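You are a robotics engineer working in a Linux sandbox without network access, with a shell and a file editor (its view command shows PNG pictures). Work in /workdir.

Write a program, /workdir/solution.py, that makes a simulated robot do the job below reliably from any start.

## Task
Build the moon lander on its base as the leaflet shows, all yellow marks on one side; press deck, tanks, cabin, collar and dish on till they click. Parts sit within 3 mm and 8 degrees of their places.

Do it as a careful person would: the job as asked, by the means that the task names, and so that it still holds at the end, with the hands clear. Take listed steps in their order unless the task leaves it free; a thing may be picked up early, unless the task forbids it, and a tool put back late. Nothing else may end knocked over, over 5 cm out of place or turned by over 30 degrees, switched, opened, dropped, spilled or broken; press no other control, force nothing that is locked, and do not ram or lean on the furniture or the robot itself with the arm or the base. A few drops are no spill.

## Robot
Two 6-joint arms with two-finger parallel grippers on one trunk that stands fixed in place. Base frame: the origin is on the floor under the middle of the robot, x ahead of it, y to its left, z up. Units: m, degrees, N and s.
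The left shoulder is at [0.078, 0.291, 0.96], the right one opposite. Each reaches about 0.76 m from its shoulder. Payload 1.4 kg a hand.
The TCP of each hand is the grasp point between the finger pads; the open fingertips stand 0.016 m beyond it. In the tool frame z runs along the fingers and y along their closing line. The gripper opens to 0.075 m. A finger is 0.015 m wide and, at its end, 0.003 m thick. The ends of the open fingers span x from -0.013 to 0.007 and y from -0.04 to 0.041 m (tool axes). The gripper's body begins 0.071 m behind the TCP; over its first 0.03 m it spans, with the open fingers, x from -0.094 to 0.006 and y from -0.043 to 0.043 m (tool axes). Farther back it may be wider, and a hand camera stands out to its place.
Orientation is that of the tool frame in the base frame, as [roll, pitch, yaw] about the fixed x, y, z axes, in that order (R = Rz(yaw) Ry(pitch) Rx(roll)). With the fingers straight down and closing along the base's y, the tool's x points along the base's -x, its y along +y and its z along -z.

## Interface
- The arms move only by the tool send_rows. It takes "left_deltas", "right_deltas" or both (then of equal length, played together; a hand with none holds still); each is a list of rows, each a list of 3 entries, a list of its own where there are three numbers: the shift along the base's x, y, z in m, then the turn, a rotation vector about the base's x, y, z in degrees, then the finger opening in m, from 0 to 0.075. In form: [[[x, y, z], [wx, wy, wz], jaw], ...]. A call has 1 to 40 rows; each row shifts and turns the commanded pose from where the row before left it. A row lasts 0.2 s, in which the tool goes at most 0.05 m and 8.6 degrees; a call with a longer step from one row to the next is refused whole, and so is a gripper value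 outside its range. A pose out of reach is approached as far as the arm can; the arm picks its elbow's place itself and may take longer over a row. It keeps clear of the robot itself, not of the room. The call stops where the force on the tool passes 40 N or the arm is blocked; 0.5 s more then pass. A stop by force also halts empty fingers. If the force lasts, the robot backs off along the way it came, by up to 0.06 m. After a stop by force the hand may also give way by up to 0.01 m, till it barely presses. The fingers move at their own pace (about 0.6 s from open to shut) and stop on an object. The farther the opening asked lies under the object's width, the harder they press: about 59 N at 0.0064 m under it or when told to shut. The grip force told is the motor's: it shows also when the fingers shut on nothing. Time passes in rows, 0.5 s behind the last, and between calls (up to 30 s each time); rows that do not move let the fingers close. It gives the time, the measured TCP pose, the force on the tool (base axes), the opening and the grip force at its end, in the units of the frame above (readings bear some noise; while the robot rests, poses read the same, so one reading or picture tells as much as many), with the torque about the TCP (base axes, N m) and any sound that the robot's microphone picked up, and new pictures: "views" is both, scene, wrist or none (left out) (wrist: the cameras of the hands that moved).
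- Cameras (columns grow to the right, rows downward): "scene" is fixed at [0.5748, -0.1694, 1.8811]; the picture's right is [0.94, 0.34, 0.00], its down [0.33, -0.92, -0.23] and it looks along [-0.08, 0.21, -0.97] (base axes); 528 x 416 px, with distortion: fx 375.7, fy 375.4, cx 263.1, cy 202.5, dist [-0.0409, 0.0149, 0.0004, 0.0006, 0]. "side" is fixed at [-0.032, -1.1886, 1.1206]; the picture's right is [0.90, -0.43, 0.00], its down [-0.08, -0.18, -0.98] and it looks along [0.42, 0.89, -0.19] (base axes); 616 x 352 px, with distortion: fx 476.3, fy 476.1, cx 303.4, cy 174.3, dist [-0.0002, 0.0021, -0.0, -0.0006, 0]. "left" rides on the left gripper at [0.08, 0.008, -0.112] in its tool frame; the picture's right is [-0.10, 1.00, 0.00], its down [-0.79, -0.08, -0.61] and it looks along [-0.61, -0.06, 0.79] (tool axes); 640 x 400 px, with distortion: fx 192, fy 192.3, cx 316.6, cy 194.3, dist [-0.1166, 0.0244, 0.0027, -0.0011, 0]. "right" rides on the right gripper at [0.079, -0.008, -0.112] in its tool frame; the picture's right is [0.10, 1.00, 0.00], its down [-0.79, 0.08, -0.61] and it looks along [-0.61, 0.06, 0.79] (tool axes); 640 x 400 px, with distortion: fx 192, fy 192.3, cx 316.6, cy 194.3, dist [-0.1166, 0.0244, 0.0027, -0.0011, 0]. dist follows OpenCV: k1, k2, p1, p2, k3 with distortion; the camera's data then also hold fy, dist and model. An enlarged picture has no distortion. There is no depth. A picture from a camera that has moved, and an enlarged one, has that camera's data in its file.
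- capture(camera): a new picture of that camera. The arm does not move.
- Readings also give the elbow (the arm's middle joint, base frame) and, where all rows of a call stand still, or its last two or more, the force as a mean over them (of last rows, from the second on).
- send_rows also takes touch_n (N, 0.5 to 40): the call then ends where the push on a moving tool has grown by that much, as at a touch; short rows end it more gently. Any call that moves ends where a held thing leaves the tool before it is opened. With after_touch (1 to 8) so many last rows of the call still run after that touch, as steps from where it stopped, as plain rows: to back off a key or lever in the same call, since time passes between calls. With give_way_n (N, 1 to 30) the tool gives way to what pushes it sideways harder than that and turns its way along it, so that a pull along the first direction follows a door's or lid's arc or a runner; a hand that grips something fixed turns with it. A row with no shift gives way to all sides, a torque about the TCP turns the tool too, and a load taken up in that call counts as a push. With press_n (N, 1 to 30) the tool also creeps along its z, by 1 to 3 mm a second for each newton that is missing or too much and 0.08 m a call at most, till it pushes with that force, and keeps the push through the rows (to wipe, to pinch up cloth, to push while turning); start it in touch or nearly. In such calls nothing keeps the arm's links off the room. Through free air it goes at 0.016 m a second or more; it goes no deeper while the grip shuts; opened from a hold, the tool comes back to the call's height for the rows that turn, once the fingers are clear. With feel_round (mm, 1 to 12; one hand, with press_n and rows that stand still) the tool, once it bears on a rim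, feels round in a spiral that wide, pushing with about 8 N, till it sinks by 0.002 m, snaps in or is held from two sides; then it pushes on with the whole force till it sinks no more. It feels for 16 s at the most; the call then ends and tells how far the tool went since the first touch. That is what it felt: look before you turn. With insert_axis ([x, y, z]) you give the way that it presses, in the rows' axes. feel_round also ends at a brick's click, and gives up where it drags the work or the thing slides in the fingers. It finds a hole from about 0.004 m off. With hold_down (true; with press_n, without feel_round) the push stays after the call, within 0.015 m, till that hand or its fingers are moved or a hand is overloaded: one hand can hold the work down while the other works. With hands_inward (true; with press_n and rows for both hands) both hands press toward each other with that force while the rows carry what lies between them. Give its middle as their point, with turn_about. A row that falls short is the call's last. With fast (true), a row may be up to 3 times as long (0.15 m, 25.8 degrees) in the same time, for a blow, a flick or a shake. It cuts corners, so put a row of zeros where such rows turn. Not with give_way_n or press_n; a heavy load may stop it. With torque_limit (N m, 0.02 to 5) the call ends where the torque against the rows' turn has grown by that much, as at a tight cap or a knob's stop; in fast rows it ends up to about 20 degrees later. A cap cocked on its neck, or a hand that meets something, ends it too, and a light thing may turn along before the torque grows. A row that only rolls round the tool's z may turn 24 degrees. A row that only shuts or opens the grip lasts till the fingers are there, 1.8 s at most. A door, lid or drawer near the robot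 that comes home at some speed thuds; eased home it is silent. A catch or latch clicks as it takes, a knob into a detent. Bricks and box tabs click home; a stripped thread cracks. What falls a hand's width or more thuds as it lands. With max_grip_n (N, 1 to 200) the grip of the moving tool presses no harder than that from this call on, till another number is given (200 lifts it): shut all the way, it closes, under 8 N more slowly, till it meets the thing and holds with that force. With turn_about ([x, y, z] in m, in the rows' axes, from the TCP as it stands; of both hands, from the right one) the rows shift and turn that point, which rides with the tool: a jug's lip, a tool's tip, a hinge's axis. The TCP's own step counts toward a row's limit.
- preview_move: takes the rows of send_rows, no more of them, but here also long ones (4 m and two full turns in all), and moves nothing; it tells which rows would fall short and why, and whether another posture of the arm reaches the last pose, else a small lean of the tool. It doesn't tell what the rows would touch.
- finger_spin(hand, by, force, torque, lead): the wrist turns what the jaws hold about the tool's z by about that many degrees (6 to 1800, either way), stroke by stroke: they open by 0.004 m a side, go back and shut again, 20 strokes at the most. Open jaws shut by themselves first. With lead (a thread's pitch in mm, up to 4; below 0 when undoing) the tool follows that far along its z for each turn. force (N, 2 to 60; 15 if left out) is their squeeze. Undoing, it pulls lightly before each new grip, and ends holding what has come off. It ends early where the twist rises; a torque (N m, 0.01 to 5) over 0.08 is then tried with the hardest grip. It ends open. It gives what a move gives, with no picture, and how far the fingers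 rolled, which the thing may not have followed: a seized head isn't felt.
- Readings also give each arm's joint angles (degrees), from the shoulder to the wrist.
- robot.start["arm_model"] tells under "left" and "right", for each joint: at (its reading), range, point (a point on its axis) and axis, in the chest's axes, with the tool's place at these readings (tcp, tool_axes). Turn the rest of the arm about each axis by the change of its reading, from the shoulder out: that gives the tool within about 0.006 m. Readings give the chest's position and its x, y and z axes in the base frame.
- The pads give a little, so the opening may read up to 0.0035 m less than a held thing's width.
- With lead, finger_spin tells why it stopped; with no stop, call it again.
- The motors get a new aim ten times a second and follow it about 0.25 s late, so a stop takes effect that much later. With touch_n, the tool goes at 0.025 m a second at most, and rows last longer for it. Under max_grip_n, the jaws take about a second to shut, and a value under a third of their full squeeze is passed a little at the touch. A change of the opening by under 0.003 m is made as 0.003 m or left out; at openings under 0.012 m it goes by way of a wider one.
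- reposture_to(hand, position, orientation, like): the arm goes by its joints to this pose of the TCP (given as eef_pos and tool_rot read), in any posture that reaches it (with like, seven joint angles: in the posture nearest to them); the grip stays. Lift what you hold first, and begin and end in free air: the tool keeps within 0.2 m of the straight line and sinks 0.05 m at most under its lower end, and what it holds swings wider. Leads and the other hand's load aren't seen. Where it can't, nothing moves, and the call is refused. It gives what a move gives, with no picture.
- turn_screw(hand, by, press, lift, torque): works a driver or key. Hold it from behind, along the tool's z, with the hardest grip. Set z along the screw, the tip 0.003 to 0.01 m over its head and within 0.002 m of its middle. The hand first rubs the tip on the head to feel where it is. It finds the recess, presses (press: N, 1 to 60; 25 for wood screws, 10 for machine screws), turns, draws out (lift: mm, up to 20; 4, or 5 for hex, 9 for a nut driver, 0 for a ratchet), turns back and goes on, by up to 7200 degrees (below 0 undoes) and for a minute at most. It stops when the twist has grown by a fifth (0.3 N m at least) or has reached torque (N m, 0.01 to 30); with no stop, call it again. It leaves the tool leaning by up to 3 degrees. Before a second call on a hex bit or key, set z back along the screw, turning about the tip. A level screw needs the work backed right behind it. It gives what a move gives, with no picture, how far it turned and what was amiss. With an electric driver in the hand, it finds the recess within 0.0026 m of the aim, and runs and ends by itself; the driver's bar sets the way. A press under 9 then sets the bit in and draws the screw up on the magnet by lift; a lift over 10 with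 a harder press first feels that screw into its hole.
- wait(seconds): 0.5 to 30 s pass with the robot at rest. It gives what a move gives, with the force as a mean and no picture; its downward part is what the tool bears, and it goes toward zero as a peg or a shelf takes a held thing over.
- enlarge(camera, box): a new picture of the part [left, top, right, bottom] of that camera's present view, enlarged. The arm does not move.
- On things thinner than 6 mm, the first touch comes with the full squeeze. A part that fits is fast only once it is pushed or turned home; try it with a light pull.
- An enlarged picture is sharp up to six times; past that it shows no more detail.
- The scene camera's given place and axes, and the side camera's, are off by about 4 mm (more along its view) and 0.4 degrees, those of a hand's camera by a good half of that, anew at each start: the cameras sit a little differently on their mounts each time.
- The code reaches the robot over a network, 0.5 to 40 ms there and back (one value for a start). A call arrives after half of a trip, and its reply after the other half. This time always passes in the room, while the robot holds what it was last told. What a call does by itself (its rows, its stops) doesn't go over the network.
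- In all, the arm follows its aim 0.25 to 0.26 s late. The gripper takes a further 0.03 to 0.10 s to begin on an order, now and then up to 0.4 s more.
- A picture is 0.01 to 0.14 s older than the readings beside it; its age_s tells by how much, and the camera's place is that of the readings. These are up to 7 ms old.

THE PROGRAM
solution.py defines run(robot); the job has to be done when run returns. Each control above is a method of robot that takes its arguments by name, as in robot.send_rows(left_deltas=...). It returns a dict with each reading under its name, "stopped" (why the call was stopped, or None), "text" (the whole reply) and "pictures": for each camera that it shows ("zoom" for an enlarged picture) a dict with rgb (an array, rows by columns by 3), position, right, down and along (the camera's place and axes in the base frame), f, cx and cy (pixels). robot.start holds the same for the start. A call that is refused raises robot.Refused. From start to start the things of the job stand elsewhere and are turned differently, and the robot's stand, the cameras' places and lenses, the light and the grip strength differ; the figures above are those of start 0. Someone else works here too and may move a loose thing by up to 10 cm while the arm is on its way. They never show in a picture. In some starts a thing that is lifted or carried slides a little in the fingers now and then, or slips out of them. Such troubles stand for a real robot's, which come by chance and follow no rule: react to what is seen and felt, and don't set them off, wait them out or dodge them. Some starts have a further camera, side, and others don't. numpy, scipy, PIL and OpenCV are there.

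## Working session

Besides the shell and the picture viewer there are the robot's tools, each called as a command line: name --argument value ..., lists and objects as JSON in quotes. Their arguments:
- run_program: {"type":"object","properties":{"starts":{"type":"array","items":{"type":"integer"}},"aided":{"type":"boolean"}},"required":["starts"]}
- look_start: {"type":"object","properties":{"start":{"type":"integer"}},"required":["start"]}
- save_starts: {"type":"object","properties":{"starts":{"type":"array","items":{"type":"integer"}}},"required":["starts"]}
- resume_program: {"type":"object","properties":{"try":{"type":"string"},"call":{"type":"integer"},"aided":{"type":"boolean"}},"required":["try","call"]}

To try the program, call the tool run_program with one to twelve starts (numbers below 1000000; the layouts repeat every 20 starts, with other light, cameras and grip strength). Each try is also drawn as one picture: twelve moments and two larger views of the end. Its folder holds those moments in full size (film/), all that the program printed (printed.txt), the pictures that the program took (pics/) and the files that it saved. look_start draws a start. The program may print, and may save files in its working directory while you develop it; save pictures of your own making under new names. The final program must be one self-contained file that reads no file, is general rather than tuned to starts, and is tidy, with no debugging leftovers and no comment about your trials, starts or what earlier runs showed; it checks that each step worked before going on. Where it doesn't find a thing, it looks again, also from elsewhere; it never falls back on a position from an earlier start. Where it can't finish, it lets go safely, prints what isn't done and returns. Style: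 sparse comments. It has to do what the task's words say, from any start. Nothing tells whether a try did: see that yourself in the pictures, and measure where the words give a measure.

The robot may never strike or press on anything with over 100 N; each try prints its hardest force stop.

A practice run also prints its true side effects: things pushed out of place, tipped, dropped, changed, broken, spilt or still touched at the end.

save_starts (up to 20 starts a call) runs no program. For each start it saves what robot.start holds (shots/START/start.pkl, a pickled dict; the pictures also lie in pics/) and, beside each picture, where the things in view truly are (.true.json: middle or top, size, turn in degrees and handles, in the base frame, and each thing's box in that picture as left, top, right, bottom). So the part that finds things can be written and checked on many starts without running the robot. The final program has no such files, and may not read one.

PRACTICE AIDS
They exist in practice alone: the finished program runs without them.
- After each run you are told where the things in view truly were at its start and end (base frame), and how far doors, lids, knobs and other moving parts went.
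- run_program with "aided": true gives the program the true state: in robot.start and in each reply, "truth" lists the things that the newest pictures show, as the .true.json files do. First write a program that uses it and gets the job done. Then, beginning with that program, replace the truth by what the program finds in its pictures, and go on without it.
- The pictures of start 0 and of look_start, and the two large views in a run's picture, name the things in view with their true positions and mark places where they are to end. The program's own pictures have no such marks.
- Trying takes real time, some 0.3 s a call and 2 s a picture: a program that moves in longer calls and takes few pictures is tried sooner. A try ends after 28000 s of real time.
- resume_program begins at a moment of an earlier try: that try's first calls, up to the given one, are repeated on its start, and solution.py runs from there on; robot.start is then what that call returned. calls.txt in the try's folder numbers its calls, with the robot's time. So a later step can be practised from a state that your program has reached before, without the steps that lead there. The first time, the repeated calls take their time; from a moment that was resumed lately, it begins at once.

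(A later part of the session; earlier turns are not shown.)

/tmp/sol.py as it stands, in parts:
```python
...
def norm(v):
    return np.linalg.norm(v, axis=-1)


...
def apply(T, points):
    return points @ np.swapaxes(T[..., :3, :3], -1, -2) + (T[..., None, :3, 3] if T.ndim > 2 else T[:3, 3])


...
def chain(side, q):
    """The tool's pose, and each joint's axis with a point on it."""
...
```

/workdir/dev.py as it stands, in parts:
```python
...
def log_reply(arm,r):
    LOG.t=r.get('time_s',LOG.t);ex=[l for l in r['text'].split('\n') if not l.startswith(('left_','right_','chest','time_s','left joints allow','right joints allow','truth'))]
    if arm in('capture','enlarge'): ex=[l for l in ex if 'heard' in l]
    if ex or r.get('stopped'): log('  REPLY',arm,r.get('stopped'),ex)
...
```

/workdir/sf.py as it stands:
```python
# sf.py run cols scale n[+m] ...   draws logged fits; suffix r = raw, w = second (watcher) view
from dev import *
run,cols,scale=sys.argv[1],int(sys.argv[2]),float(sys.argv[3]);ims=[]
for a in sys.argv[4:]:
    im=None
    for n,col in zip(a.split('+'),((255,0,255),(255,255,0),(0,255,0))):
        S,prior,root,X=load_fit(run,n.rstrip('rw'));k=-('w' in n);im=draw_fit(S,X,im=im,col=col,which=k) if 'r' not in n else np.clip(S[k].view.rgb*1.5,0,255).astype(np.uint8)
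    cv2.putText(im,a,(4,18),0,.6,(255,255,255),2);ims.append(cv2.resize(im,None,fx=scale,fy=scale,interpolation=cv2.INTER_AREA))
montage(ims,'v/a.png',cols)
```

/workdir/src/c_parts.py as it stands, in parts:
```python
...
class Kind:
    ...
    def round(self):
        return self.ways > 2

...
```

run_program --starts '[40,51,55,56,45,53,58]'

```text
start 40: the program ran to its end; ended at 1256 s after 934 calls; force stops 0; side effects: none; picture: runs/017_start40/film.png
truly, at the start (base frame, m): engine bell middle [0.404, 0.196, 0.766], turned -93.0 degrees; landing leg middle [0.406, -0.183, 0.758], turned 109.0 degrees; landing leg middle [0.596, -0.08, 0.758], turned 4.0 degrees; landing leg middle [0.573, -0.314, 0.754], turned 19.0 degrees; landing leg middle [0.573, -0.2, 0.758], turned -42.0 degrees; solar wing middle [0.502, -0.077, 0.756], turned -11.0 degrees; solar wing middle [0.391, 0.036, 0.756], turned -84.0 degrees; moon rover middle [0.508, -0.267, 0.758], turned -28.0 degrees; descent deck middle [0.62, 0.285, 0.774], turned -4.0 degrees; orange lander tank middle [0.703, 0.469, 0.753], turned -83.0 degrees; orange lander tank middle [0.393, 0.283, 0.763], turned 44.0 degrees; white lander tank middle [0.408, 0.472, 0.763], turned 117.0 degrees; white lander tank middle [0.409, 0.375, 0.763], turned 52.0 degrees; crew cabin middle [0.541, 0.458, 0.772], turned -169.0 degrees; docking collar middle [0.444, -0.288, 0.759], turned 121.0 degrees; dish antenna middle [0.503, -0.203, 0.761], turned 28.0 degrees
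truly, at the end (base frame, m): engine bell middle [0.55, 0.103, 0.79], turned -53.0 degrees; landing leg middle [0.499, 0.053, 0.799], turned -137.0 degrees; landing leg middle [0.602, 0.154, 0.799], turned 44.0 degrees; landing leg middle [0.601, 0.052, 0.799], turned -46.0 degrees; landing leg middle [0.501, 0.155, 0.799], turned 132.0 degrees; solar wing middle [0.55, 0.026, 0.86], turned -90.0 degrees; solar wing middle [0.55, 0.181, 0.86], turned 90.0 degrees; moon rover middle [0.473, 0.103, 0.774], turned -90.0 degrees; descent deck middle [0.551, 0.104, 0.833], turned -90.0 degrees; orange lander tank middle [0.55, 0.064, 0.833], turned 163.0 degrees; orange lander tank middle [0.551, 0.144, 0.833], turned 24.0 degrees; white lander tank middle [0.591, 0.103, 0.833], turned 136.0 degrees; white lander tank middle [0.511, 0.104, 0.833], turned 68.0 degrees; crew cabin middle [0.551, 0.104, 0.873], turned -90.0 degrees; docking collar middle [0.551, 0.104, 0.9], turned 112.0 degrees; dish antenna middle [0.551, 0.104, 0.916], turned 27.0 degrees
The lander is built.

start 51: the program ran to its end; ended at 1209 s after 922 calls; force stops 0; side effects: none; picture: runs/017_start51/film.png
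truly, at the start (base frame, m): engine bell middle [0.348, 0.227, 0.766], turned -40.0 degrees; landing leg middle [0.363, -0.241, 0.758], turned -163.0 degrees; landing leg middle [0.442, -0.192, 0.758], turned 116.0 degrees; landing leg middle [0.565, -0.194, 0.783], turned 180.0 degrees; landing leg middle [0.564, -0.236, 0.761], turned -45.0 degrees; solar wing middle [0.48, -0.086, 0.756], turned -90.0 degrees; solar wing middle [0.4, -0.086, 0.756], turned -90.0 degrees; moon rover middle [0.361, -0.167, 0.758], turned 50.0 degrees; descent deck middle [0.535, 0.295, 0.774], turned -90.0 degrees; orange lander tank middle [0.439, 0.439, 0.763], turned 51.0 degrees; orange lander tank middle [0.425, 0.335, 0.763], turned -90.0 degrees; white lander tank middle [0.367, 0.383, 0.763], turned -13.0 degrees; white lander tank middle [0.377, 0.311, 0.763], turned -62.0 degrees; crew cabin middle [0.647, 0.46, 0.769], turned 103.0 degrees; docking collar middle [0.489, -0.309, 0.756], turned -34.0 degrees; dish antenna middle [0.433, -0.262, 0.761], turned 175.0 degrees
truly, at the end (base frame, m): engine bell middle [0.501, 0.1, 0.79], turned -27.0 degrees; landing leg middle [0.551, 0.049, 0.799], turned -45.0 degrees; landing leg middle [0.45, 0.15, 0.799], turned 136.0 degrees; landing leg middle [0.45, 0.049, 0.799], turned -137.0 degrees; landing leg middle [0.55, 0.152, 0.799], turned 48.0 degrees; solar wing middle [0.501, 0.023, 0.86], turned -90.0 degrees; solar wing middle [0.5, 0.177, 0.86], turned 90.0 degrees; moon rover middle [0.423, 0.1, 0.774], turned 90.0 degrees; descent deck middle [0.501, 0.1, 0.833], turned -90.0 degrees; orange lander tank middle [0.501, 0.06, 0.833], turned 28.0 degrees; orange lander tank middle [0.501, 0.14, 0.833], turned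 -153.0 degrees; white lander tank middle [0.461, 0.1, 0.833], turned 49.0 degrees; white lander tank middle [0.541, 0.1, 0.833], turned 23.0 degrees; crew cabin middle [0.501, 0.1, 0.873], turned -90.0 degrees; docking collar middle [0.501, 0.1, 0.9], turned 90.0 degrees; dish antenna middle [0.501, 0.1, 0.916], turned -155.0 degrees
Trying again: the orange tank is not where it was
The lander is built.

start 55: the program ran to its end; ended at 1314 s after 1012 calls; force stops 0; side effects: none; picture: runs/017_start55/film.png
truly, at the start (base frame, m): engine bell middle [0.279, 0.029, 0.766], turned -157.0 degrees; landing leg middle [0.386, -0.328, 0.758], turned 11.0 degrees; landing leg middle [0.508, -0.239, 0.758], turned 2.0 degrees; landing leg middle [0.393, -0.401, 0.758], turned -134.0 degrees; landing leg middle [0.521, -0.452, 0.756], turned 116.0 degrees; solar wing middle [0.39, -0.205, 0.756], turned 7.0 degrees; solar wing middle [0.271, -0.131, 0.756], turned 118.0 degrees; moon rover middle [0.438, -0.459, 0.755], turned -27.0 degrees; descent deck middle [0.485, 0.145, 0.774], turned -90.0 degrees; orange lander tank middle [0.354, 0.365, 0.753], turned 0.0 degrees; orange lander tank middle [0.337, 0.142, 0.763], turned -4.0 degrees; white lander tank middle [0.348, 0.29, 0.763], turned -135.0 degrees; white lander tank middle [0.272, 0.155, 0.763], turned 129.0 degrees; crew cabin middle [0.464, 0.297, 0.772], turned 27.0 degrees; docking collar middle [0.444, -0.396, 0.759], turned 161.0 degrees; dish antenna middle [0.329, -0.331, 0.761], turned -152.0 degrees
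truly, at the end (base frame, m): engine bell middle [0.449, -0.052, 0.79], turned 99.0 degrees; landing leg middle [0.5, 0.0, 0.799], turned 47.0 degrees; landing leg middle [0.499, -0.103, 0.799], turned -47.0 degrees; landing leg middle [0.398, -0.001, 0.799], turned 136.0 degrees; landing leg middle [0.398, -0.102, 0.799], turned -136.0 degrees; solar wing middle [0.449, 0.026, 0.86], turned 90.0 degrees; solar wing middle [0.449, -0.128, 0.86], turned -90.0 degrees; moon rover middle [0.372, -0.051, 0.774], turned 90.0 degrees; descent deck middle [0.449, -0.051, 0.833], turned -90.0 degrees; orange lander tank middle [0.449, -0.091, 0.833], turned -153.0 degrees; orange lander tank middle [0.449, -0.011, 0.833], turned -117.0 degrees; white lander tank middle [0.409, -0.051, 0.833], turned -49.0 degrees; white lander tank middle [0.489, -0.052, 0.833], turned 75.0 degrees; crew cabin middle [0.449, -0.051, 0.873], turned -90.0 degrees; docking collar middle [0.449, -0.051, 0.9], turned 92.0 degrees; dish antenna middle [0.449, -0.051, 0.916], turned 170.0 degrees
Trying again: the rover is not where it was
Trying again: the left arm was stopped
Trying again: the right arm was stopped
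The lander is built.

start 56: the program ran to its end; ended at 1687 s after 1410 calls; force stops 0; side effects: lander wing0 is still touched; picture: runs/017_start56/film.png
truly, at the start (base frame, m): engine bell middle [0.445, 0.073, 0.766], turned -158.0 degrees; landing leg middle [0.67, -0.265, 0.783], turned -164.0 degrees; landing leg middle [0.468, -0.287, 0.758], turned 153.0 degrees; landing leg middle [0.676, -0.417, 0.75], turned 134.0 degrees; landing leg middle [0.611, -0.344, 0.758], turned 178.0 degrees; solar wing middle [0.595, -0.176, 0.756], turned -97.0 degrees; solar wing middle [0.475, -0.149, 0.756], turned 23.0 degrees; moon rover middle [0.519, -0.383, 0.758], turned -57.0 degrees; descent deck middle [0.673, 0.217, 0.774], turned -7.0 degrees; orange lander tank middle [0.494, 0.391, 0.763], turned 25.0 degrees; orange lander tank middle [0.473, 0.246, 0.763], turned -84.0 degrees; white lander tank middle [0.481, 0.48, 0.754], turned 48.0 degrees; white lander tank middle [0.527, 0.182, 0.763], turned 72.0 degrees; crew cabin middle [0.737, 0.367, 0.772], turned 52.0 degrees; docking collar middle [0.57, -0.269, 0.759], turned 167.0 degrees; dish antenna middle [0.463, -0.422, 0.755], turned -4.0 degrees
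truly, at the end (base frame, m): engine bell middle [0.6, 0.0, 0.79], turned -157.0 degrees; landing leg middle [0.55, -0.051, 0.799], turned -134.0 degrees; landing leg middle [0.55, 0.051, 0.799], turned 133.0 degrees; landing leg middle [0.651, -0.051, 0.799], turned -45.0 degrees; landing leg middle [0.653, 0.049, 0.799], turned 38.0 degrees; solar wing middle [0.602, 0.077, 0.89], turned 90.0 degrees; solar wing middle [0.601, 0.077, 0.86], turned 90.0 degrees; moon rover middle [0.524, 0.0, 0.774], turned -91.0 degrees; descent deck middle [0.601, 0.0, 0.833], turned -90.0 degrees; orange lander tank middle [0.601, 0.04, 0.833], turned 0.0 degrees; orange lander tank middle [0.601, -0.04, 0.833], turned -62.0 degrees; white lander tank middle [0.641, 0.0, 0.833], turned 43.0 degrees; white lander tank middle [0.561, 0.0, 0.833], turned 57.0 degrees; crew cabin middle [0.601, 0.0, 0.873], turned -90.0 degrees; docking collar middle [0.57, -0.269, 0.759], turned 167.0 degrees; dish antenna middle [0.463, -0.422, 0.755], turned -4.0 degrees
Trying again: the cabin is not where it was
Trying again: the wing did not stay on its seat
Trying again: the wing does not find its peg
Trying again: the wing does not find its peg
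Trying again: the wing does not find its peg

start 45: the program ran to its end; ended at 1356 s after 1087 calls; force stops 0; side effects: lander wing0 on the floor; picture: runs/017_start45/film.png
truly, at the start (base frame, m): engine bell middle [0.465, 0.095, 0.766], turned -90.0 degrees; landing leg middle [0.482, -0.396, 0.758], turned -22.0 degrees; landing leg middle [0.611, -0.269, 0.758], turned 40.0 degrees; landing leg middle [0.543, -0.229, 0.758], turned -124.0 degrees; landing leg middle [0.625, -0.44, 0.754], turned 0.0 degrees; solar wing middle [0.434, -0.055, 0.756], turned 110.0 degrees; solar wing middle [0.456, -0.206, 0.756], turned -94.0 degrees; moon rover middle [0.457, -0.35, 0.758], turned -55.0 degrees; descent deck middle [0.635, 0.145, 0.774], turned -90.0 degrees; orange lander tank middle [0.672, 0.286, 0.763], turned 121.0 degrees; orange lander tank middle [0.542, 0.199, 0.763], turned 47.0 degrees; white lander tank middle [0.47, 0.447, 0.754], turned -161.0 degrees; white lander tank middle [0.436, 0.151, 0.763], turned 151.0 degrees; crew cabin middle [0.605, 0.389, 0.763], turned -153.0 degrees; docking collar middle [0.597, -0.336, 0.759], turned 125.0 degrees; dish antenna middle [0.58, -0.395, 0.761], turned -90.0 degrees
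truly, at the end (base frame, m): engine bell middle [0.569, -0.236, 0.791], turned -42.0 degrees; landing leg middle [0.514, -0.283, 0.8], turned -140.0 degrees; landing leg middle [0.617, -0.289, 0.799], turned -46.0 degrees; landing leg middle [0.52, -0.182, 0.8], turned 132.0 degrees; landing leg middle [0.622, -0.188, 0.799], turned 42.0 degrees; solar wing middle [-1.159, 0.018, 0.002], turned -50.0 degrees; solar wing middle [0.457, -0.206, 0.756], turned -94.0 degrees; moon rover middle [0.564, -0.313, 0.775], turned -1.0 degrees; descent deck middle [0.568, -0.236, 0.833], turned -3.0 degrees; orange lander tank middle [0.608, -0.238, 0.834], turned 159.0 degrees; orange lander tank middle [0.529, -0.233, 0.834], turned 93.0 degrees; white lander tank middle [0.571, -0.196, 0.834], turned -165.0 degrees; white lander tank middle [0.566, -0.276, 0.834], turned -172.0 degrees; crew cabin middle [0.569, -0.236, 0.874], turned -4.0 degrees; docking collar middle [0.596, -0.355, 0.759], turned 83.0 degrees; dish antenna middle [0.58, -0.395, 0.761], turned -90.0 degrees
Trying again: the leg is not where it was
Trying again: the wing did not stay on its seat
Trying again: the right camera does not show what it should
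Trying again: the left camera does not show what it should
Trying again: the fingers missed the wing

start 53: the program ran to its end; ended at 1182 s after 836 calls; force stops 0; side effects: none; picture: runs/017_start53/film.png
truly, at the start (base frame, m): engine bell middle [0.372, -0.071, 0.766], turned -9.0 degrees; landing leg middle [0.615, -0.248, 0.783], turned -180.0 degrees; landing leg middle [0.581, -0.467, 0.754], turned 45.0 degrees; landing leg middle [0.44, -0.34, 0.758], turned -93.0 degrees; landing leg middle [0.574, -0.314, 0.758], turned 170.0 degrees; solar wing middle [0.53, -0.236, 0.756], turned -90.0 degrees; solar wing middle [0.443, -0.192, 0.756], turned -11.0 degrees; moon rover middle [0.482, -0.332, 0.758], turned 179.0 degrees; descent deck middle [0.608, 0.139, 0.774], turned 23.0 degrees; orange lander tank middle [0.578, 0.33, 0.763], turned 87.0 degrees; orange lander tank middle [0.475, 0.185, 0.763], turned -90.0 degrees; white lander tank middle [0.489, 0.273, 0.763], turned 57.0 degrees; white lander tank middle [0.378, 0.152, 0.763], turned 94.0 degrees; crew cabin middle [0.516, 0.414, 0.763], turned -172.0 degrees; docking collar middle [0.395, -0.297, 0.759], turned -18.0 degrees; dish antenna middle [0.496, -0.443, 0.761], turned -46.0 degrees
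truly, at the end (base frame, m): engine bell middle [0.55, -0.05, 0.79], turned -72.0 degrees; landing leg middle [0.5, -0.1, 0.799], turned -135.0 degrees; landing leg middle [0.601, -0.101, 0.799], turned -45.0 degrees; landing leg middle [0.601, 0.001, 0.799], turned 46.0 degrees; landing leg middle [0.5, 0.001, 0.799], turned 136.0 degrees; solar wing middle [0.55, 0.027, 0.86], turned 90.0 degrees; solar wing middle [0.551, -0.127, 0.86], turned -90.0 degrees; moon rover middle [0.474, -0.05, 0.774], turned 90.0 degrees; descent deck middle [0.551, -0.05, 0.833], turned -90.0 degrees; orange lander tank middle [0.551, -0.01, 0.833], turned -1.0 degrees; orange lander tank middle [0.55, -0.09, 0.833], turned -55.0 degrees; white lander tank middle [0.591, -0.05, 0.833], turned 57.0 degrees; white lander tank middle [0.511, -0.05, 0.833], turned 82.0 degrees; crew cabin middle [0.551, -0.05, 0.873], turned -90.0 degrees; docking collar middle [0.551, -0.05, 0.9], turned -12.0 degrees; dish antenna middle [0.551, -0.05, 0.916], turned -39.0 degrees
The lander is built.

start 58: the program ran to its end; ended at 1545 s after 1141 calls; force stops 0; side effects: lander leg0 is still touched; lander wing0 is still touched; picture: runs/017_start58/film.png
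truly, at the start (base frame, m): engine bell middle [0.416, 0.086, 0.766], turned 70.0 degrees; landing leg middle [0.665, -0.248, 0.783], turned -180.0 degrees; landing leg middle [0.665, -0.296, 0.783], turned -180.0 degrees; landing leg middle [0.569, -0.415, 0.758], turned -49.0 degrees; landing leg middle [0.665, -0.392, 0.783], turned -180.0 degrees; solar wing middle [0.421, -0.087, 0.756], turned -102.0 degrees; solar wing middle [0.484, -0.202, 0.756], turned 8.0 degrees; moon rover middle [0.568, -0.256, 0.758], turned -120.0 degrees; descent deck middle [0.635, 0.145, 0.774], turned -90.0 degrees; orange lander tank middle [0.538, 0.323, 0.763], turned -139.0 degrees; orange lander tank middle [0.727, 0.217, 0.763], turned 161.0 degrees; white lander tank middle [0.66, 0.439, 0.754], turned -171.0 degrees; white lander tank middle [0.414, 0.164, 0.763], turned 91.0 degrees; crew cabin middle [0.592, 0.258, 0.772], turned -176.0 degrees; docking collar middle [0.449, -0.401, 0.759], turned -79.0 degrees; dish antenna middle [0.508, -0.349, 0.761], turned -128.0 degrees
truly, at the end (base frame, m): engine bell middle [0.667, 0.144, 0.79], turned 16.0 degrees; landing leg middle [0.596, 0.138, 0.799], turned -180.0 degrees; landing leg middle [0.739, 0.152, 0.799], turned 6.0 degrees; landing leg middle [0.675, 0.073, 0.799], turned -85.0 degrees; landing leg middle [0.66, 0.215, 0.799], turned 95.0 degrees; solar wing middle [0.621, 0.083, 0.86], turned -126.0 degrees; solar wing middle [0.716, 0.204, 0.86], turned 52.0 degrees; moon rover middle [0.607, 0.191, 0.774], turned -128.0 degrees; descent deck middle [0.668, 0.144, 0.833], turned -128.0 degrees; orange lander tank middle [0.692, 0.175, 0.833], turned 151.0 degrees; orange lander tank middle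 [0.643, 0.112, 0.833], turned 83.0 degrees; white lander tank middle [0.699, 0.119, 0.833], turned 130.0 degrees; white lander tank middle [0.636, 0.169, 0.833], turned 11.0 degrees; crew cabin middle [0.668, 0.144, 0.873], turned -128.0 degrees; docking collar middle [0.449, -0.401, 0.759], turned -79.0 degrees; dish antenna middle [0.508, -0.349, 0.761], turned -129.0 degrees
Trying again: the wing did not stay on its seat
Trying again: the wing did not stay on its seat
Trying again: the wing is not where it was
Trying again: the left camera does not show what it should
Trying again: the wing is not where it was
```

```bash
cd /workdir && grep -h "CHECK" runs/017_start*/out.txt | awk '{k=$3; if($4=="tank"){k="tank"; $4=""; $0=$0; $1=$1}; print}' | grep -E "wing" | head -40; for s in 56 45 58; do echo == $s; grep -E "HITCH|CHECK wing|== wing|NOTE survey" runs/017_start$s/out.txt | cut -c1-170; done
```

```text
1059.5   CHECK wing 0.7 924 [1.1 4.8]
1110.8   CHECK wing 0.72 997 [1.2 4. ]
1249.2   CHECK wing 0.77 192 [0.8 3.7]
1249.2   CHECK wing 0.77 131 [0.8 4.5]
1234.5   CHECK wing 0.75 1024 [4.4 6.1]
 995.0   CHECK wing 0.79 1273 [1.1 4.3]
1062.7   CHECK wing 0.67 1029 [1.3 4.1]
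1201.8   CHECK wing 0.74 144 [0.8 3.5]
1201.8   CHECK wing 0.58 92 [0.9 3. ]
 955.6   CHECK wing 0.7 1102 [1.3 4.1]
1046.3   CHECK wing 0.76 1256 [1.3 4.9]
1175.5   CHECK wing 0.62 91 [1.1 3.9]
1175.5   CHECK wing 0.8 114 [0.7 3.5]
1115.0   CHECK wing 0.8 1052 [1.3 4.2]
1169.2   CHECK wing 0.75 991 [1.4 4.1]
1306.8   CHECK wing 0.8 212 [0.7 3.8]
1306.8   CHECK wing 0.76 153 [0.9 4. ]
1154.1   CHECK wing 0.83 620 [4.5 6. ]
1315.9   CHECK wing 0.81 635 [3.8 5.7]
1419.4   CHECK wing 0.85 572 [3.4 5.5]
== 56
   6.0 NOTE survey 16 loose []
  65.5 NOTE survey 10 loose [('bell', 1.09), ('dish', 0.95), ('white tank', 0.88)]
 106.3 NOTE survey 11 loose [('bell', 1.09), ('dish', 0.95), ('white tank', 0.88)]
 135.7 NOTE survey 11 loose [('bell', 1.09), ('dish', 0.95), ('white tank', 0.88)]
 157.9 NOTE survey 11 loose [('bell', 1.09), ('dish', 0.95), ('white tank', 0.88)]
 979.0 HITCH inspect < pick < advance < <lambda> < persist the cabin is not where it was
 989.1 NOTE survey 5 loose []
1055.5 == wing pick right 7.0 q [ 19.  39. 102.  24.  88.  -4.] grip [-4.  0. 20.] [ 0.3  0.  -1. ] [0. 1. 0.] call 763
1080.2 == wing hand over left 7.0 q [ 25.  -5. 119.  -4.  65.  25.] grip [41. 22.  1.] [-0.6 -0.8  0. ] [ 0.  0. -1.] call 775
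1119.1 == wing fit left 0.2 q [ 12.  63. 106. -75.  66.  88.] grip [42. 23.  1.] [-0.6 -0.8 -0. ] [ 0.  0. -1.] call 799
1154.1   CHECK wing 0.83 620 [4.5 6. ]
1154.1 HITCH fit < advance < <lambda> < persist the wing did not stay on its seat
1170.2 NOTE survey 4 loose []
1170.2 == wing pick right 9.0 q [ 18.  61.  63.  31. 101.  22.] grip [-0. -9. 23.] [ 0.   0.5 -0.9] [-1.  0.  0.] call 859
1200.7 == wing hand over left 7.9 q [ 24.   2. 108.   5.  57.  10.] grip [37. 23.  1.] [-0.2 -1.   0. ] [ 0.  0. -1.] call 872
1240.2 == wing fit left 1.6 q [ 21.  62. 113. -82.  97.  88.] grip [38. 23.  1.] [-0.2 -1.   0. ] [ 0. -0. -1.] call 893
1348.4 HITCH engage < drive_home < fit < advance < <lambda> < persist the wing does not find its peg
1356.8 == wing fit left 3.0 q [ 20.  60. 114. -80.  96.  89.] grip [38. 25.  1.] [-0.3 -1.  -0. ] [-0.  0. -1.] call 1024
1467.7 HITCH engage < drive_home < fit < advance < <lambda> < persist the wing does not find its peg
1476.0 == wing fit left 4.8 q [ 20.  59. 114. -79.  96.  89.] grip [38. 25.  2.] [-0.3 -1.  -0. ] [ 0.  0. -1.] call 1161
1576.4 HITCH engage < drive_home < fit < advance < <lambda> < persist the wing does not find its peg
1584.9 == wing fit left 6.8 q [ 20.  60. 114. -79.  96.  88.] grip [38. 25.  2.] [-0.3 -1.  -0. ] [ 0.  0. -1.] call 1286
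1686.7 HITCH engage < drive_home < fit < advance < <lambda> < persist the wing does not find its peg
== 45
   6.9 NOTE survey 15 loose []
  41.4 NOTE survey 16 loose []
  73.8 NOTE survey 16 loose [('cabin', 1.14), ('wing', 1.09), ('white tank', 0.94), ('leg', 1.04)]
 508.4 HITCH inspect < pick < advance < <lambda> < persist the leg is not where it was
 519.5 NOTE survey 10 loose []
1147.9 == wing pick left 7.4 q [ 44.  55.  73.  22.  78. -22.] grip [ 6. -0. 20.] [-0.5  0.  -0.9] [-0. -1.  0.] call 912
1171.7 == wing hand over right 7.3 q [  37.    4.  105.   37.   63. -104.] grip [37. 23.  1.] [-0.2 -1.   0. ] [ 0.  0. -1.] call 923
1203.2 == wing fit right 0.4 q [ 48.  78.  64. -51. 149. -90.] grip [37. 23.  1.] [-0.2 -1.  -0. ] [ 0.  0. -1.] call 940
1234.5   CHECK wing 0.75 1024 [4.4 6.1]
1234.5 HITCH fit < advance < <lambda> < persist the wing did not stay on its seat
1252.2 NOTE survey 2 loose [('collar', 1.04)]
1252.2 == wing pick right 8.0 q [ 17.  44.  92.  39.  76. -69.] grip [ 4. -0. 20.] [-0.3  0.  -1. ] [-0. -1. -0.] call 996
1267.5 HITCH locate < orient < pick < advance < <lambda> < persist the right camera does not show what it should
1277.0 NOTE survey 2 loose [('collar', 1.05)]
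1277.0 == wing pick left 8.2 q [ 43.  69.  52.  24.  57. -40.] grip [-8.  0. 19.] [ 0.7  0.  -0.7] [0. 1. 0.] call 1023
1294.0 HITCH locate < orient < pick < advance < <lambda> < persist the left camera does not show what it should
1305.6 NOTE survey 2 loose [('collar', 1.05)]
1305.6 == wing pick right 8.7 q [ 13.  44.  94.  43.  91. 106.] grip [-1.  0. 19.] [ 0.  0. -1.] [0. 1. 0.] call 1050
1330.9 HITCH close < pick < advance < <lambda> < persist the fingers missed the wing
1340.3 NOTE survey 2 loose [('dish', 0.85)]
1340.3 == wing pick right 8.9 q [ 27.  56.  74.  57.  99. -60.] grip [-1.  0. 20.] [ 0.2 -0.  -1. ] [-0. -1.  0.] call 1085
1356.0 HITCH locate < orient < pick < advance < <lambda> < persist the right camera does not show what it should
== 58
   6.5 NOTE survey 16 loose []
  64.0 NOTE survey 13 loose [('deck', 0.99), ('bell', 0.95), ('white tank', 1.06), ('leg', 1.1)]
 104.8 NOTE survey 13 loose [('deck', 0.99), ('bell', 0.95), ('white tank', 1.06), ('leg', 1.1)]
 126.8 NOTE survey 14 loose [('deck', 0.99), ('bell', 0.95), ('white tank', 1.06), ('leg', 1.1), ('leg', 0.89)]
 147.1 NOTE survey 14 loose [('deck', 0.99), ('bell', 0.95), ('white tank', 1.06), ('leg', 1.1), ('leg', 0.89)]
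1246.0 == wing pick right 6.9 q [ 14.  36. 107.  21.  91.   5.] grip [-4.  0. 20.] [ 0.3  0.  -1. ] [0. 1. 0.] call 915
1259.9 == wing hand over left 6.8 q [ 28.   2. 106.  11.  71.  24.] grip [37. 23.  1.] [-0.2 -1.   0. ] [ 0.  0. -1.] call 924
1290.0 == wing fit left 0.3 q [ 28.  63. 108. -77. 108.  86.] grip [37. 24.  1.] [-0.2 -1.  -0. ] [-0.  0. -1.] call 942
1315.9   CHECK wing 0.81 635 [3.8 5.7]
1315.9 HITCH fit < advance < <lambda> < persist the wing did not stay on its seat
1332.2 NOTE survey 4 loose []
1332.2 == wing pick right 8.0 q [ 33.  45.  90.  32.  79. -43.] grip [ 4. -0. 20.] [-0.3  0.  -1. ] [-0. -1. -0.] call 986
1355.3 == wing hand over left 8.1 q [ 29.   4. 105.  22.  63.  32.] grip [ 38. -23.   1.] [-0.1  1.   0. ] [ 0.  0. -1.] call 997
1383.0 == wing fit left 1.1 q [ 49.  79.  64. -50. 147.  86.] grip [ 39. -22.   1.] [-0.1  1.  -0. ] [ 0.  0. -1.] call 1014
1419.4   CHECK wing 0.85 572 [3.4 5.5]
1419.4 HITCH fit < advance < <lambda> < persist the wing did not stay on its seat
1436.3 NOTE survey 4 loose [('wing', 1.02)]
1436.3 == wing pick left 10.6 q [  3.  79.  34.  23.  71. -22.] grip [ 0. 12. 21.] [-0.  -0.8 -0.6] [ 1. -0.  0.] call 1071
1454.6 HITCH inspect < pick < advance < <lambda> < persist the wing is not where it was
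1467.1 NOTE survey 4 loose [('wing', 1.05), ('wing', 1.0)]
1467.1 == wing pick left 9.7 q [ 24.  64.  58.  22.  87. -10.] grip [ 0. 11. 23.] [-0.  -0.6 -0.8] [ 1. -0.  0.] call 1094
1484.5 HITCH locate < orient < pick < advance < <lambda> < persist the left camera does not show what it should
1495.5 NOTE survey 4 loose [('wing', 1.02), ('wing', 1.02)]
1495.5 == wing pick left 11.7 q [ 12.  80.  33.  23. 112.  13.] grip [-8.  8. 20.] [ 0.5 -0.5 -0.6] [ 0.7  0.7 -0. ] call 1115
1514.3 HITCH inspect < pick < advance < <lambda> < persist the wing is not where it was
1526.8 NOTE survey 4 loose [('wing', 1.02)]
1526.8 == wing pick left 9.6 q [ 22.  68.  50.  32.  81. -19.] grip [ 0. 10. 23.] [-0.  -0.6 -0.8] [ 1. -0.  0.] call 1138
1543.9 HITCH inspect < pick < advance < <lambda> < persist the wing is not where it was
```

```bash
cd /workdir && for s in 40 51 55 56 45 53 58; do echo == $s; grep -E "HAND" runs/017_start$s/out.txt | cut -c8- | sed 's/HAND //; s/\. */ /g' | tr '\n' ';' | sed 's/  */ /g'; echo; tail -1 runs/017_start$s/out.txt; done; grep -h CHECK runs/017_start{40,51,55,53}/out.txt | awk '$1>1150' | cut -c8- | sed 's/ *CHECK //' | tr '\n' ';' | sed 's/  */ /g'
```

```text
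== 40
deck 0 85 [0 0 ];cabin 1 4 [0 0 ];wing 1 79 [0 0 ];wing 1 73 [0 0 ];bell 1 49 [0 0 ];orange tank 1 68 [0 0 ];orange tank 1 31 [1 3 ];white tank 1 42 [0 0 ];white tank 1 29 [0 0 ];rover 1 22 [0 1 ];collar 1 05 [0 0 ];leg 1 49 [1 1 ];leg 1 34 [0 0 ];leg 1 2 [0 0 ];dish 1 4 [0 0 ];leg 1 21 [1 2 ];missing [];
1256.4 cpu 176 real 1720 MB 665
== 51
cabin 0 93 [1 0 ];wing 1 62 [0 0 ];wing 1 5 [0 0 ];bell 1 41 [0 0 ];dish 1 09 [0 0 ];orange tank 1 59 [0 0 ];orange tank 1 63 [0 0 ];white tank 1 47 [0 0 ];white tank 1 4 [0 0 ];collar 0 88 [11 30 ];leg 1 45 [0 0 ];leg 1 44 [0 0 ];deck 1 22 [0 0 ];rover 1 54 [0 0 ];leg 1 0 [1 6 ];leg 1 15 [0 1 ];missing [];
1209.4 cpu 185 real 1737 MB 956
== 55
deck 1 35 [0 0 ];cabin 1 7 [0 0 ];wing 1 43 [0 1 ];wing 1 24 [0 0 ];bell 1 19 [0 0 ];dish 1 62 [0 0 ];orange tank 1 68 [0 0 ];orange tank 1 32 [1 1 ];white tank 1 88 [0 0 ];rover 0 96 [1 3 ];collar 1 6 [0 0 ];leg 1 41 [0 0 ];leg 1 42 [1 1 ];leg 1 26 [0 0 ];leg 1 28 [ 13 169 ];white tank 1 11 [0 0 ];missing [];
1313.7 cpu 189 real 1854 MB 630
== 56
wing 1 58 [0 0 ];wing 1 53 [0 0 ];bell 1 09 [0 0 ];dish 0 95 [493 53 ];orange tank 1 54 [0 0 ];orange tank 1 5 [0 0 ];white tank 1 47 [0 0 ];white tank 0 88 [184 92 ];leg 1 3 [0 0 ];leg 1 23 [1 3 ];collar 1 18 [0 0 ];missing ['rover', 'deck', 'leg', 'cabin'];
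1686.7 cpu 282 real 2613 MB 544
== 45
deck 1 22 [0 0 ];cabin 1 14 [1 0 ];wing 1 77 [0 0 ];wing 1 09 [0 0 ];bell 1 52 [0 0 ];dish 1 26 [0 0 ];orange tank 1 65 [0 0 ];orange tank 1 56 [1 0 ];white tank 1 86 [0 0 ];white tank 0 94 [413 93 ];rover 1 66 [ 1 180 ];collar 1 48 [0 0 ];leg 1 44 [0 1 ];leg 1 35 [0 2 ];leg 1 29 [1 1 ];leg 1 04 [4 7 ];missing [];
1356.0 cpu 222 real 1833 MB 733
== 53
deck 1 38 [0 0 ];cabin 1 32 [0 0 ];wing 1 37 [0 0 ];wing 1 08 [0 0 ];bell 1 12 [0 0 ];dish 1 31 [20 0 ];orange tank 1 64 [0 0 ];orange tank 1 62 [0 0 ];white tank 1 86 [0 0 ];white tank 1 9 [0 0 ];rover 1 57 [0 1 ];collar 1 64 [0 0 ];leg 1 42 [0 0 ];leg 1 37 [1 3 ];leg 1 28 [0 1 ];leg 1 17 [1 4 ];missing [];
1181.7 cpu 161 real 1677 MB 612
== 58
deck 0 99 [0 0 ];cabin 1 42 [0 0 ];wing 1 7 [0 0 ];wing 1 41 [0 0 ];bell 0 95 [0 0 ];dish 1 33 [0 0 ];orange tank 1 76 [0 0 ];orange tank 1 3 [17 0 ];white tank 1 06 [0 0 ];rover 1 3 [ 0 179 ];collar 1 2 [0 0 ];leg 1 17 [0 0 ];leg 1 1 [0 1 ];leg 0 89 [1 0 ];missing ['leg', 'white tank'];
1543.9 cpu 248 real 2127 MB 774
deck 0.72 414 [0.1 0.3];cabin 0.81 123 [0.5 0.6];wing 0.77 192 [0.8 3.7];wing 0.77 131 [0.8 4.5];bell 0.76 117 [0.1 0.7];dish 0.0 0 [0. 0.];orange tank 0.81 47 [0.5 1.2];orange tank 0.82 45 [0.6 0.8];white tank 0.07 5 [0.3 0.5];white tank 0.86 57 [0.5 0.2];rover 0.76 232 [0.2 0.5];collar 0.0 0 [0. 0.];leg 0.85 71 [0.4 0.8];leg 0.7 236 [1.1 2.4];leg 0.68 234 [1.6 3.1];leg 0.45 20 [0.5 1.1];deck 0.68 379 [0.3 0.4];bell 0.77 93 [0.3 0.5];orange tank 0.7 53 [0.6 1.1];rover 0.63 257 [0.2 0.9];leg 0.74 36 [0.5 0.9];leg 0.62 219 [0.8 1.9];leg 0.67 253 [0.8 2.3];leg 0.06 3 [0.2 0.1];cabin 0.76 100 [0.3 1.1];wing 0.74 144 [0.8 3.5];wing 0.58 92 [0.9 3. ];dish 0.0 0 [0. 0.];orange tank 0.77 46 [0.3 0.6];white tank 0.82 51 [0.5 0.2];white tank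 0.04 5 [0.3 0.5];collar 0.0 0 [0. 0.];wing 0.75 991 [1.4 4.1];bell 0.77 131 [0.4 0.2];deck 0.73 462 [0.3 0.4];cabin 0.81 122 [0.5 0.7];orange tank 0.84 50 [0.9 1.5];orange tank 0.78 50 [0.8 1.4];white tank 0.89 75 [0.4 0.3];white tank 0.12 7 [0.4 0.2];rover 0.75 216 [0.2 0.4];leg 0.73 86 [0.6 1. ];leg 0.69 232 [0.5 1. ];leg 0.67 224 [0.9 1.1];leg 0.65 62 [1.1 1.4];wing 0.8 212 [0.7 3.8];wing 0.76 153 [0.9 4. ];dish 0.0 0 [0. 0.];collar 0.0 0 [0. 0.];deck 0.71 385 [0.1 0.1];cabin 0.78 76 [0.4 0.5];wing 0.62 91 [1.1 3.9];bell 0.72 93 [0.6 0.3];dish 0.0 0 [0. 0.];orange tank 0.74 52 [0.3 0.8];orange tank 0.8 50 [0.4 0.8];white tank 0.08 6 [0.5 0.3];white tank 0.83 51 [0.3 0.2];rover 0.74 219 [0.2 0.9];collar 0.0 0 [0. 0.];leg 0.68 252 [0.7 1. ];leg 0.78 45 [0.5 1. ];leg 0.35 14 [0.2 0.4];leg 0.66 212 [0.6 1.9];wing 0.8 114 [0.7 3.5];
```

```bash
cd /workdir && grep -E "REPLY|HITCH" runs/017_start55/out.txt | grep -v snap | cut -c1-220 | head; grep -B1 "CHECK wing" runs/017_start58/out.txt | head -2; n=$(grep -B1 "CHECK wing" runs/017_start58/out.txt | head -1 | sed 's/.*fit#\([0-9]*\).*/\1/'); python sf.py 017_start58 2 1 $n ${n}w
```

```text
 162.4 HITCH inspect < pick < advance < <lambda> < persist the rover is not where it was
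1030.6   REPLY send_rows stopped in row 26 (left hand): the arm was blocked; the commanded pose is now the measured one ['stops so far: 1', 'stopped in row 26 (left hand): the arm was blocked; the commanded pose is now t
1031.3   REPLY reposture_to None ['stops so far: 1']
1031.3 HITCH send < follow < pick < advance < <lambda> < persist the left arm was stopped
1032.4   REPLY send_rows None ['stops so far: 1']
1034.1   REPLY send_rows None ['stops so far: 1']
1035.2   REPLY send_rows None ['stops so far: 1']
1041.2   REPLY send_rows None ['stops so far: 1']
1051.8   REPLY send_rows None ['stops so far: 1']
1054.2   REPLY send_rows None ['stops so far: 1']
1315.9   fit#533 wing+wing obj score 0.81 n 635 strain 6.0 [-0.2  0.3  1.3] [4. 4. 0.]
1315.9   CHECK wing 0.81 635 [3.8 5.7]
```

View /workdir/v/a.png

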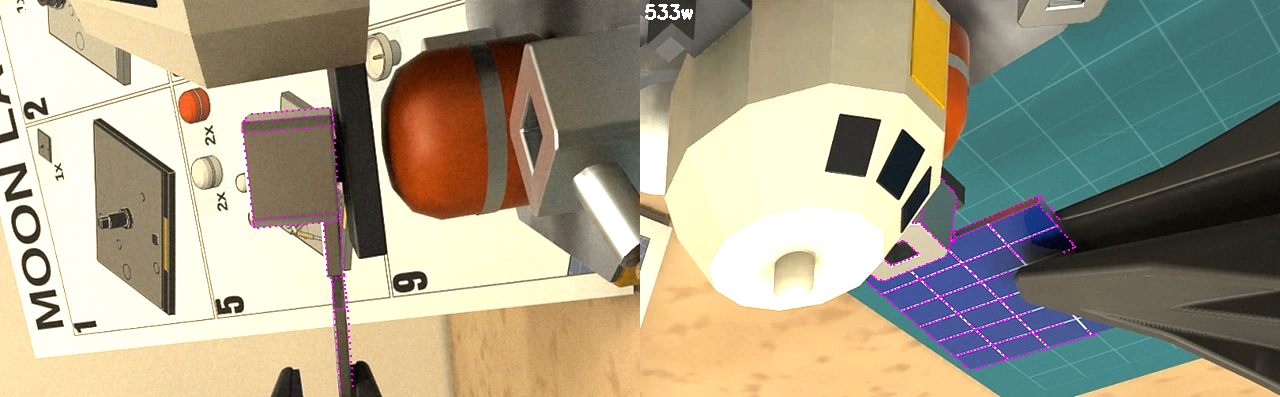

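```bash
cd /workdir && sed -i 's/if not l.startswith((/if not l.startswith(("stops so far",/' dev.py && grep -n "==\|HITCH" runs/017_start55/out.txt | awk -F: '{print $2}' | awk '$1>1000 && $1<1170' | cut -c1-150; awk '$1>=1010 && $1<=1031.5' runs/017_start55/out.txt | grep -v "stops so far: 1'\]$" | cut -c1-250 | tail -14; grep -B8 "HITCH.*right arm was stopped" runs/017_start55/out.txt | cut -c1-300
```

```text
1021.6 == wing pick left 0.1 q [66. 52. 77. 24. 92.  1.] grip [ 5. -0. 20.] [-0.4  0.  -0.9] [-0. -1.  0.] call 786
1031.3 HITCH send < follow < pick < advance < <lambda> < persist the left arm was stopped
1041.2 == wing pick right 0.1 q [ 38.  21. 133.  31. 114. 103.] grip [ 5. -0. 20.] [-0.4  0.  -0.9] [-0. -1.  0.] call 810
1060.2 == wing fit right 0.0 q [ 26.  35.  82.  52.  71. -62.] grip [ 4.  0. 20.] [-0.4  0.  -0.9] [ 0. -1. -0.] call 820
1075.1 HITCH send < follow < align < engage < drive_home < fit < advance < <lambda> < persist the right arm was stopped
1079.4 == wing fit right 1.8 q [ 26.  36.  80.  55.  73. -61.] grip [ 4.  0. 20.] [-0.3  0.  -0.9] [ 0. -1. -0.] call 832
1121.9 == wing pick right 2.2 q [ 19.  18. 140.  -0.  95.  12.] grip [-5.  0. 20.] [ 0.4  0.  -0.9] [0. 1. 0.] call 867
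1136.4 == wing fit right 2.2 q [ 34.  45.  66.  57.  72. -53.] grip [-5. -0. 21.] [ 0.4  0.  -0.9] [-0.  1.  0.] call 877
1011.8   fit#419 deck cam score 0.76 n 311 strain 1.7 [0.1 0.8 0.8] [-0.1 -0.2  0.1]
1011.8   fit#420 deck cam score 0.76 n 404 strain 0.3 [-0.4 -0.1  0.2] [-0.1 -0.   0. ]
1011.8   fit#421 cabin+cabin obj score 0.71 n 821 strain 0.0 [ 0.1 -0.2  0.1] [-0.5 -0.4 -0.1]
1011.8   STUDY [ 0.11 -0.09  0.57] [0.1 0.7 0.3] F [-5.   4.1  3.9] grip [-2.6  4.2 24.8]
1015.9   follow left step [ 0.01 -0.1  -7.81  7.88  0.    0.01] miss [-0.05  0.05 -1.58  0.81 -0.04 -0.11]
1015.9   route right spare 2.0 rows 25 [0. 0.] [0. 0.]
1021.6   follow right step [-108.7    10.82  -32.03   67.28   -0.67   -1.25] miss [-0.13  0.65  0.05 -0.6   0.43 -0.57]
1021.6 == wing pick left 0.1 q [66. 52. 77. 24. 92.  1.] grip [ 5. -0. 20.] [-0.4  0.  -0.9] [-0. -1.  0.] call 786
1021.6   route left spare 1.9 rows 6 [0. 0.] [0. 0.]
1024.4   follow left step [ 23.33   1.38  23.91 -26.51   8.22  19.27] miss [-9.26 -6.52 -2.52  2.04 27.73 -7.86]
1024.4   fit#422 mat+base+rack+deck cam score 0.62 n 1185 strain 65.6 [ 5.7 10.1  5.3] [ 1.7 -0.6  1.4]
1024.4   fit#423 wing obj score 0.90 n 277 strain 0.0 [0.  0.1 0.2] [-0.1 -0.   0.2]
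1030.6   REPLY send_rows stopped in row 26 (left hand): the arm was blocked; the commanded pose is now the measured one ['stops so far: 1', 'stopped in row 26 (left hand): the arm was blocked; the commanded pose is now the measured one']
1031.3 HITCH send < follow < pick < advance < <lambda> < persist the left arm was stopped
1072.7   REPLY send_rows None ['left hand out of reach, approached as far as the arm can: row 28 (row 28: the arm would meet the other arm; short by 0.01 m and 1.0 degrees)', 'stops so far: 1']
1073.4   REPLY reposture_to None ['stops so far: 1']
1073.4   fit#430 cabin cam score 0.66 n 136 strain 1.1 [-0.2  0.9 -0.6] [-0.1 -0.2  0.1]
1073.4   fit#431 wing obj score 0.83 n 460 strain 0.8 [ 0.1  0.7 -0.4] [ 3.3 -0.5  0.4]
1073.4   STUDY [-1.79 -2.87 29.43] [0.7 2.5 0.3] F [-1.7 -1.5 -1.3] grip [ 3.7  0.  20.3]
1073.4   miss [-5.86  0.5 ] height 18.2 turned 2.6
1074.3   REPLY send_rows None ['right hand out of reach, approached as far as the arm can: row 1 (row 1: the arm would meet the other arm; short by 0.012 m and 2.0 degrees)', 'stops so far: 1']
1075.1   REPLY reposture_to None ['stops so far: 1']
1075.1 HITCH send < follow < align < engage < drive_home < fit < advance < <lambda> < persist the right arm was stopped
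```

```bash
cd /workdir && awk '$1>=1060 && $1<=1073' runs/017_start55/out.txt | grep -E "vantage|route|follow" | cut -c1-160; python - <<'E'
from dev import *
M=np.loadtxt('runs/017_start55/moves.txt')
r=M[(M[:,1]==1)&(M[:,0]<1072)][-1][-6:];print(r)
v=[l for l in open('runs/017_start55/out.txt') if 'vantage' in l and 1060<float(l.split()[0])<1073][0]
l=np.array([float(x) for x in v.split('[')[1].split(']')[0].split()])
def pts(side,q):
    T,ax,P=chain(side,q);return dict(sh=P[1],el=P[2],fa=(P[2]+P[3])/2,j4=P[3],wr=P[4],mot=apply(T,np.array([-.044,0,-.11])),tcp=T[:3,3],cam=apply(T,EYE))
for f in(1,.9):
  A,B=pts(1,r),pts(-1,PARK+(l-PARK)*f)
  print(sorted((round(float(norm(A[a]-B[b])),3),a,b) for a in A for b in B)[:5])
print({k:v.round(2) for k,v in A.items()},{k:v.round(2) for k,v in B.items()})
E
grep -h "would meet" runs/017_start*/out.txt | cut -c1-120
```

```text
1060.2   follow right step [ 0.02 -6.12 -2.44  8.55 -0.    0.02] miss [-0.3   0.04 -0.14 -0.28 -0.03 -0.53]
1060.2   route right spare 2.0 rows 21 [0. 0.] [0. 0.]
1066.0   follow right step [ -11.77   18.26  -53.51   20.61  -43.01 -162.3 ] miss [ 0.44 -0.66  2.21 -1.49  0.56 -0.03]
1066.0   vantage 4.6 119 [ 68.  17.  81.  72. 137.  80.]
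1066.0   route left spare 2.0 rows 28 [0. 0.] [0. 0.]
[ 25.811  33.05   78.642  58.19   71.155 -61.849]
[(0.175, 'fa', 'mot'), (0.175, 'mot', 'tcp'), (0.187, 'fa', 'wr'), (0.192, 'wr', 'tcp'), (0.195, 'el', 'wr')]
[(0.186, 'mot', 'tcp'), (0.203, 'fa', 'wr'), (0.208, 'wr', 'tcp'), (0.21, 'j4', 'mot'), (0.211, 'fa', 'mot')]
{'sh': array([ 0.08, -0.29,  0.96]), 'el': array([ 0.21, -0.23,  1.18]), 'fa': array([ 0.32, -0.17,  1.16]), 'j4': array([ 0.43, -0.12,  1.15]), 'wr': array([ 0.44, -0.11,  1.07]), 'mot': array([ 0.44, -0.09,  1.02]), 'tcp': array([ 0.45, -0.09,  0.9 ]), 'cam': array([ 0.44, -0.21,  0.98])} {'sh': array([0.07, 0.28, 0.96]), 'el': array([0.1 , 0.24, 1.22]), 'fa': array([0.17, 0.13, 1.23]), 'j4': array([0.25, 0.03, 1.25]), 'wr': array([0.25, 0.02, 1.17]), 'mot': array([0.29, 0.03, 1.13]), 'tcp': array([0.33, 0.05, 1.02]), 'cam': array([0.2 , 0.  , 1.05])}
1072.7   REPLY send_rows None ['left hand out of reach, approached as far as the arm can: row 28 (row 28: the arm would 
1074.3   REPLY send_rows None ['right hand out of reach, approached as far as the arm can: row 1 (row 1: the arm would m
1076.9   REPLY send_rows None ['left hand out of reach, approached as far as the arm can: row 1 (row 1: the arm would me
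```

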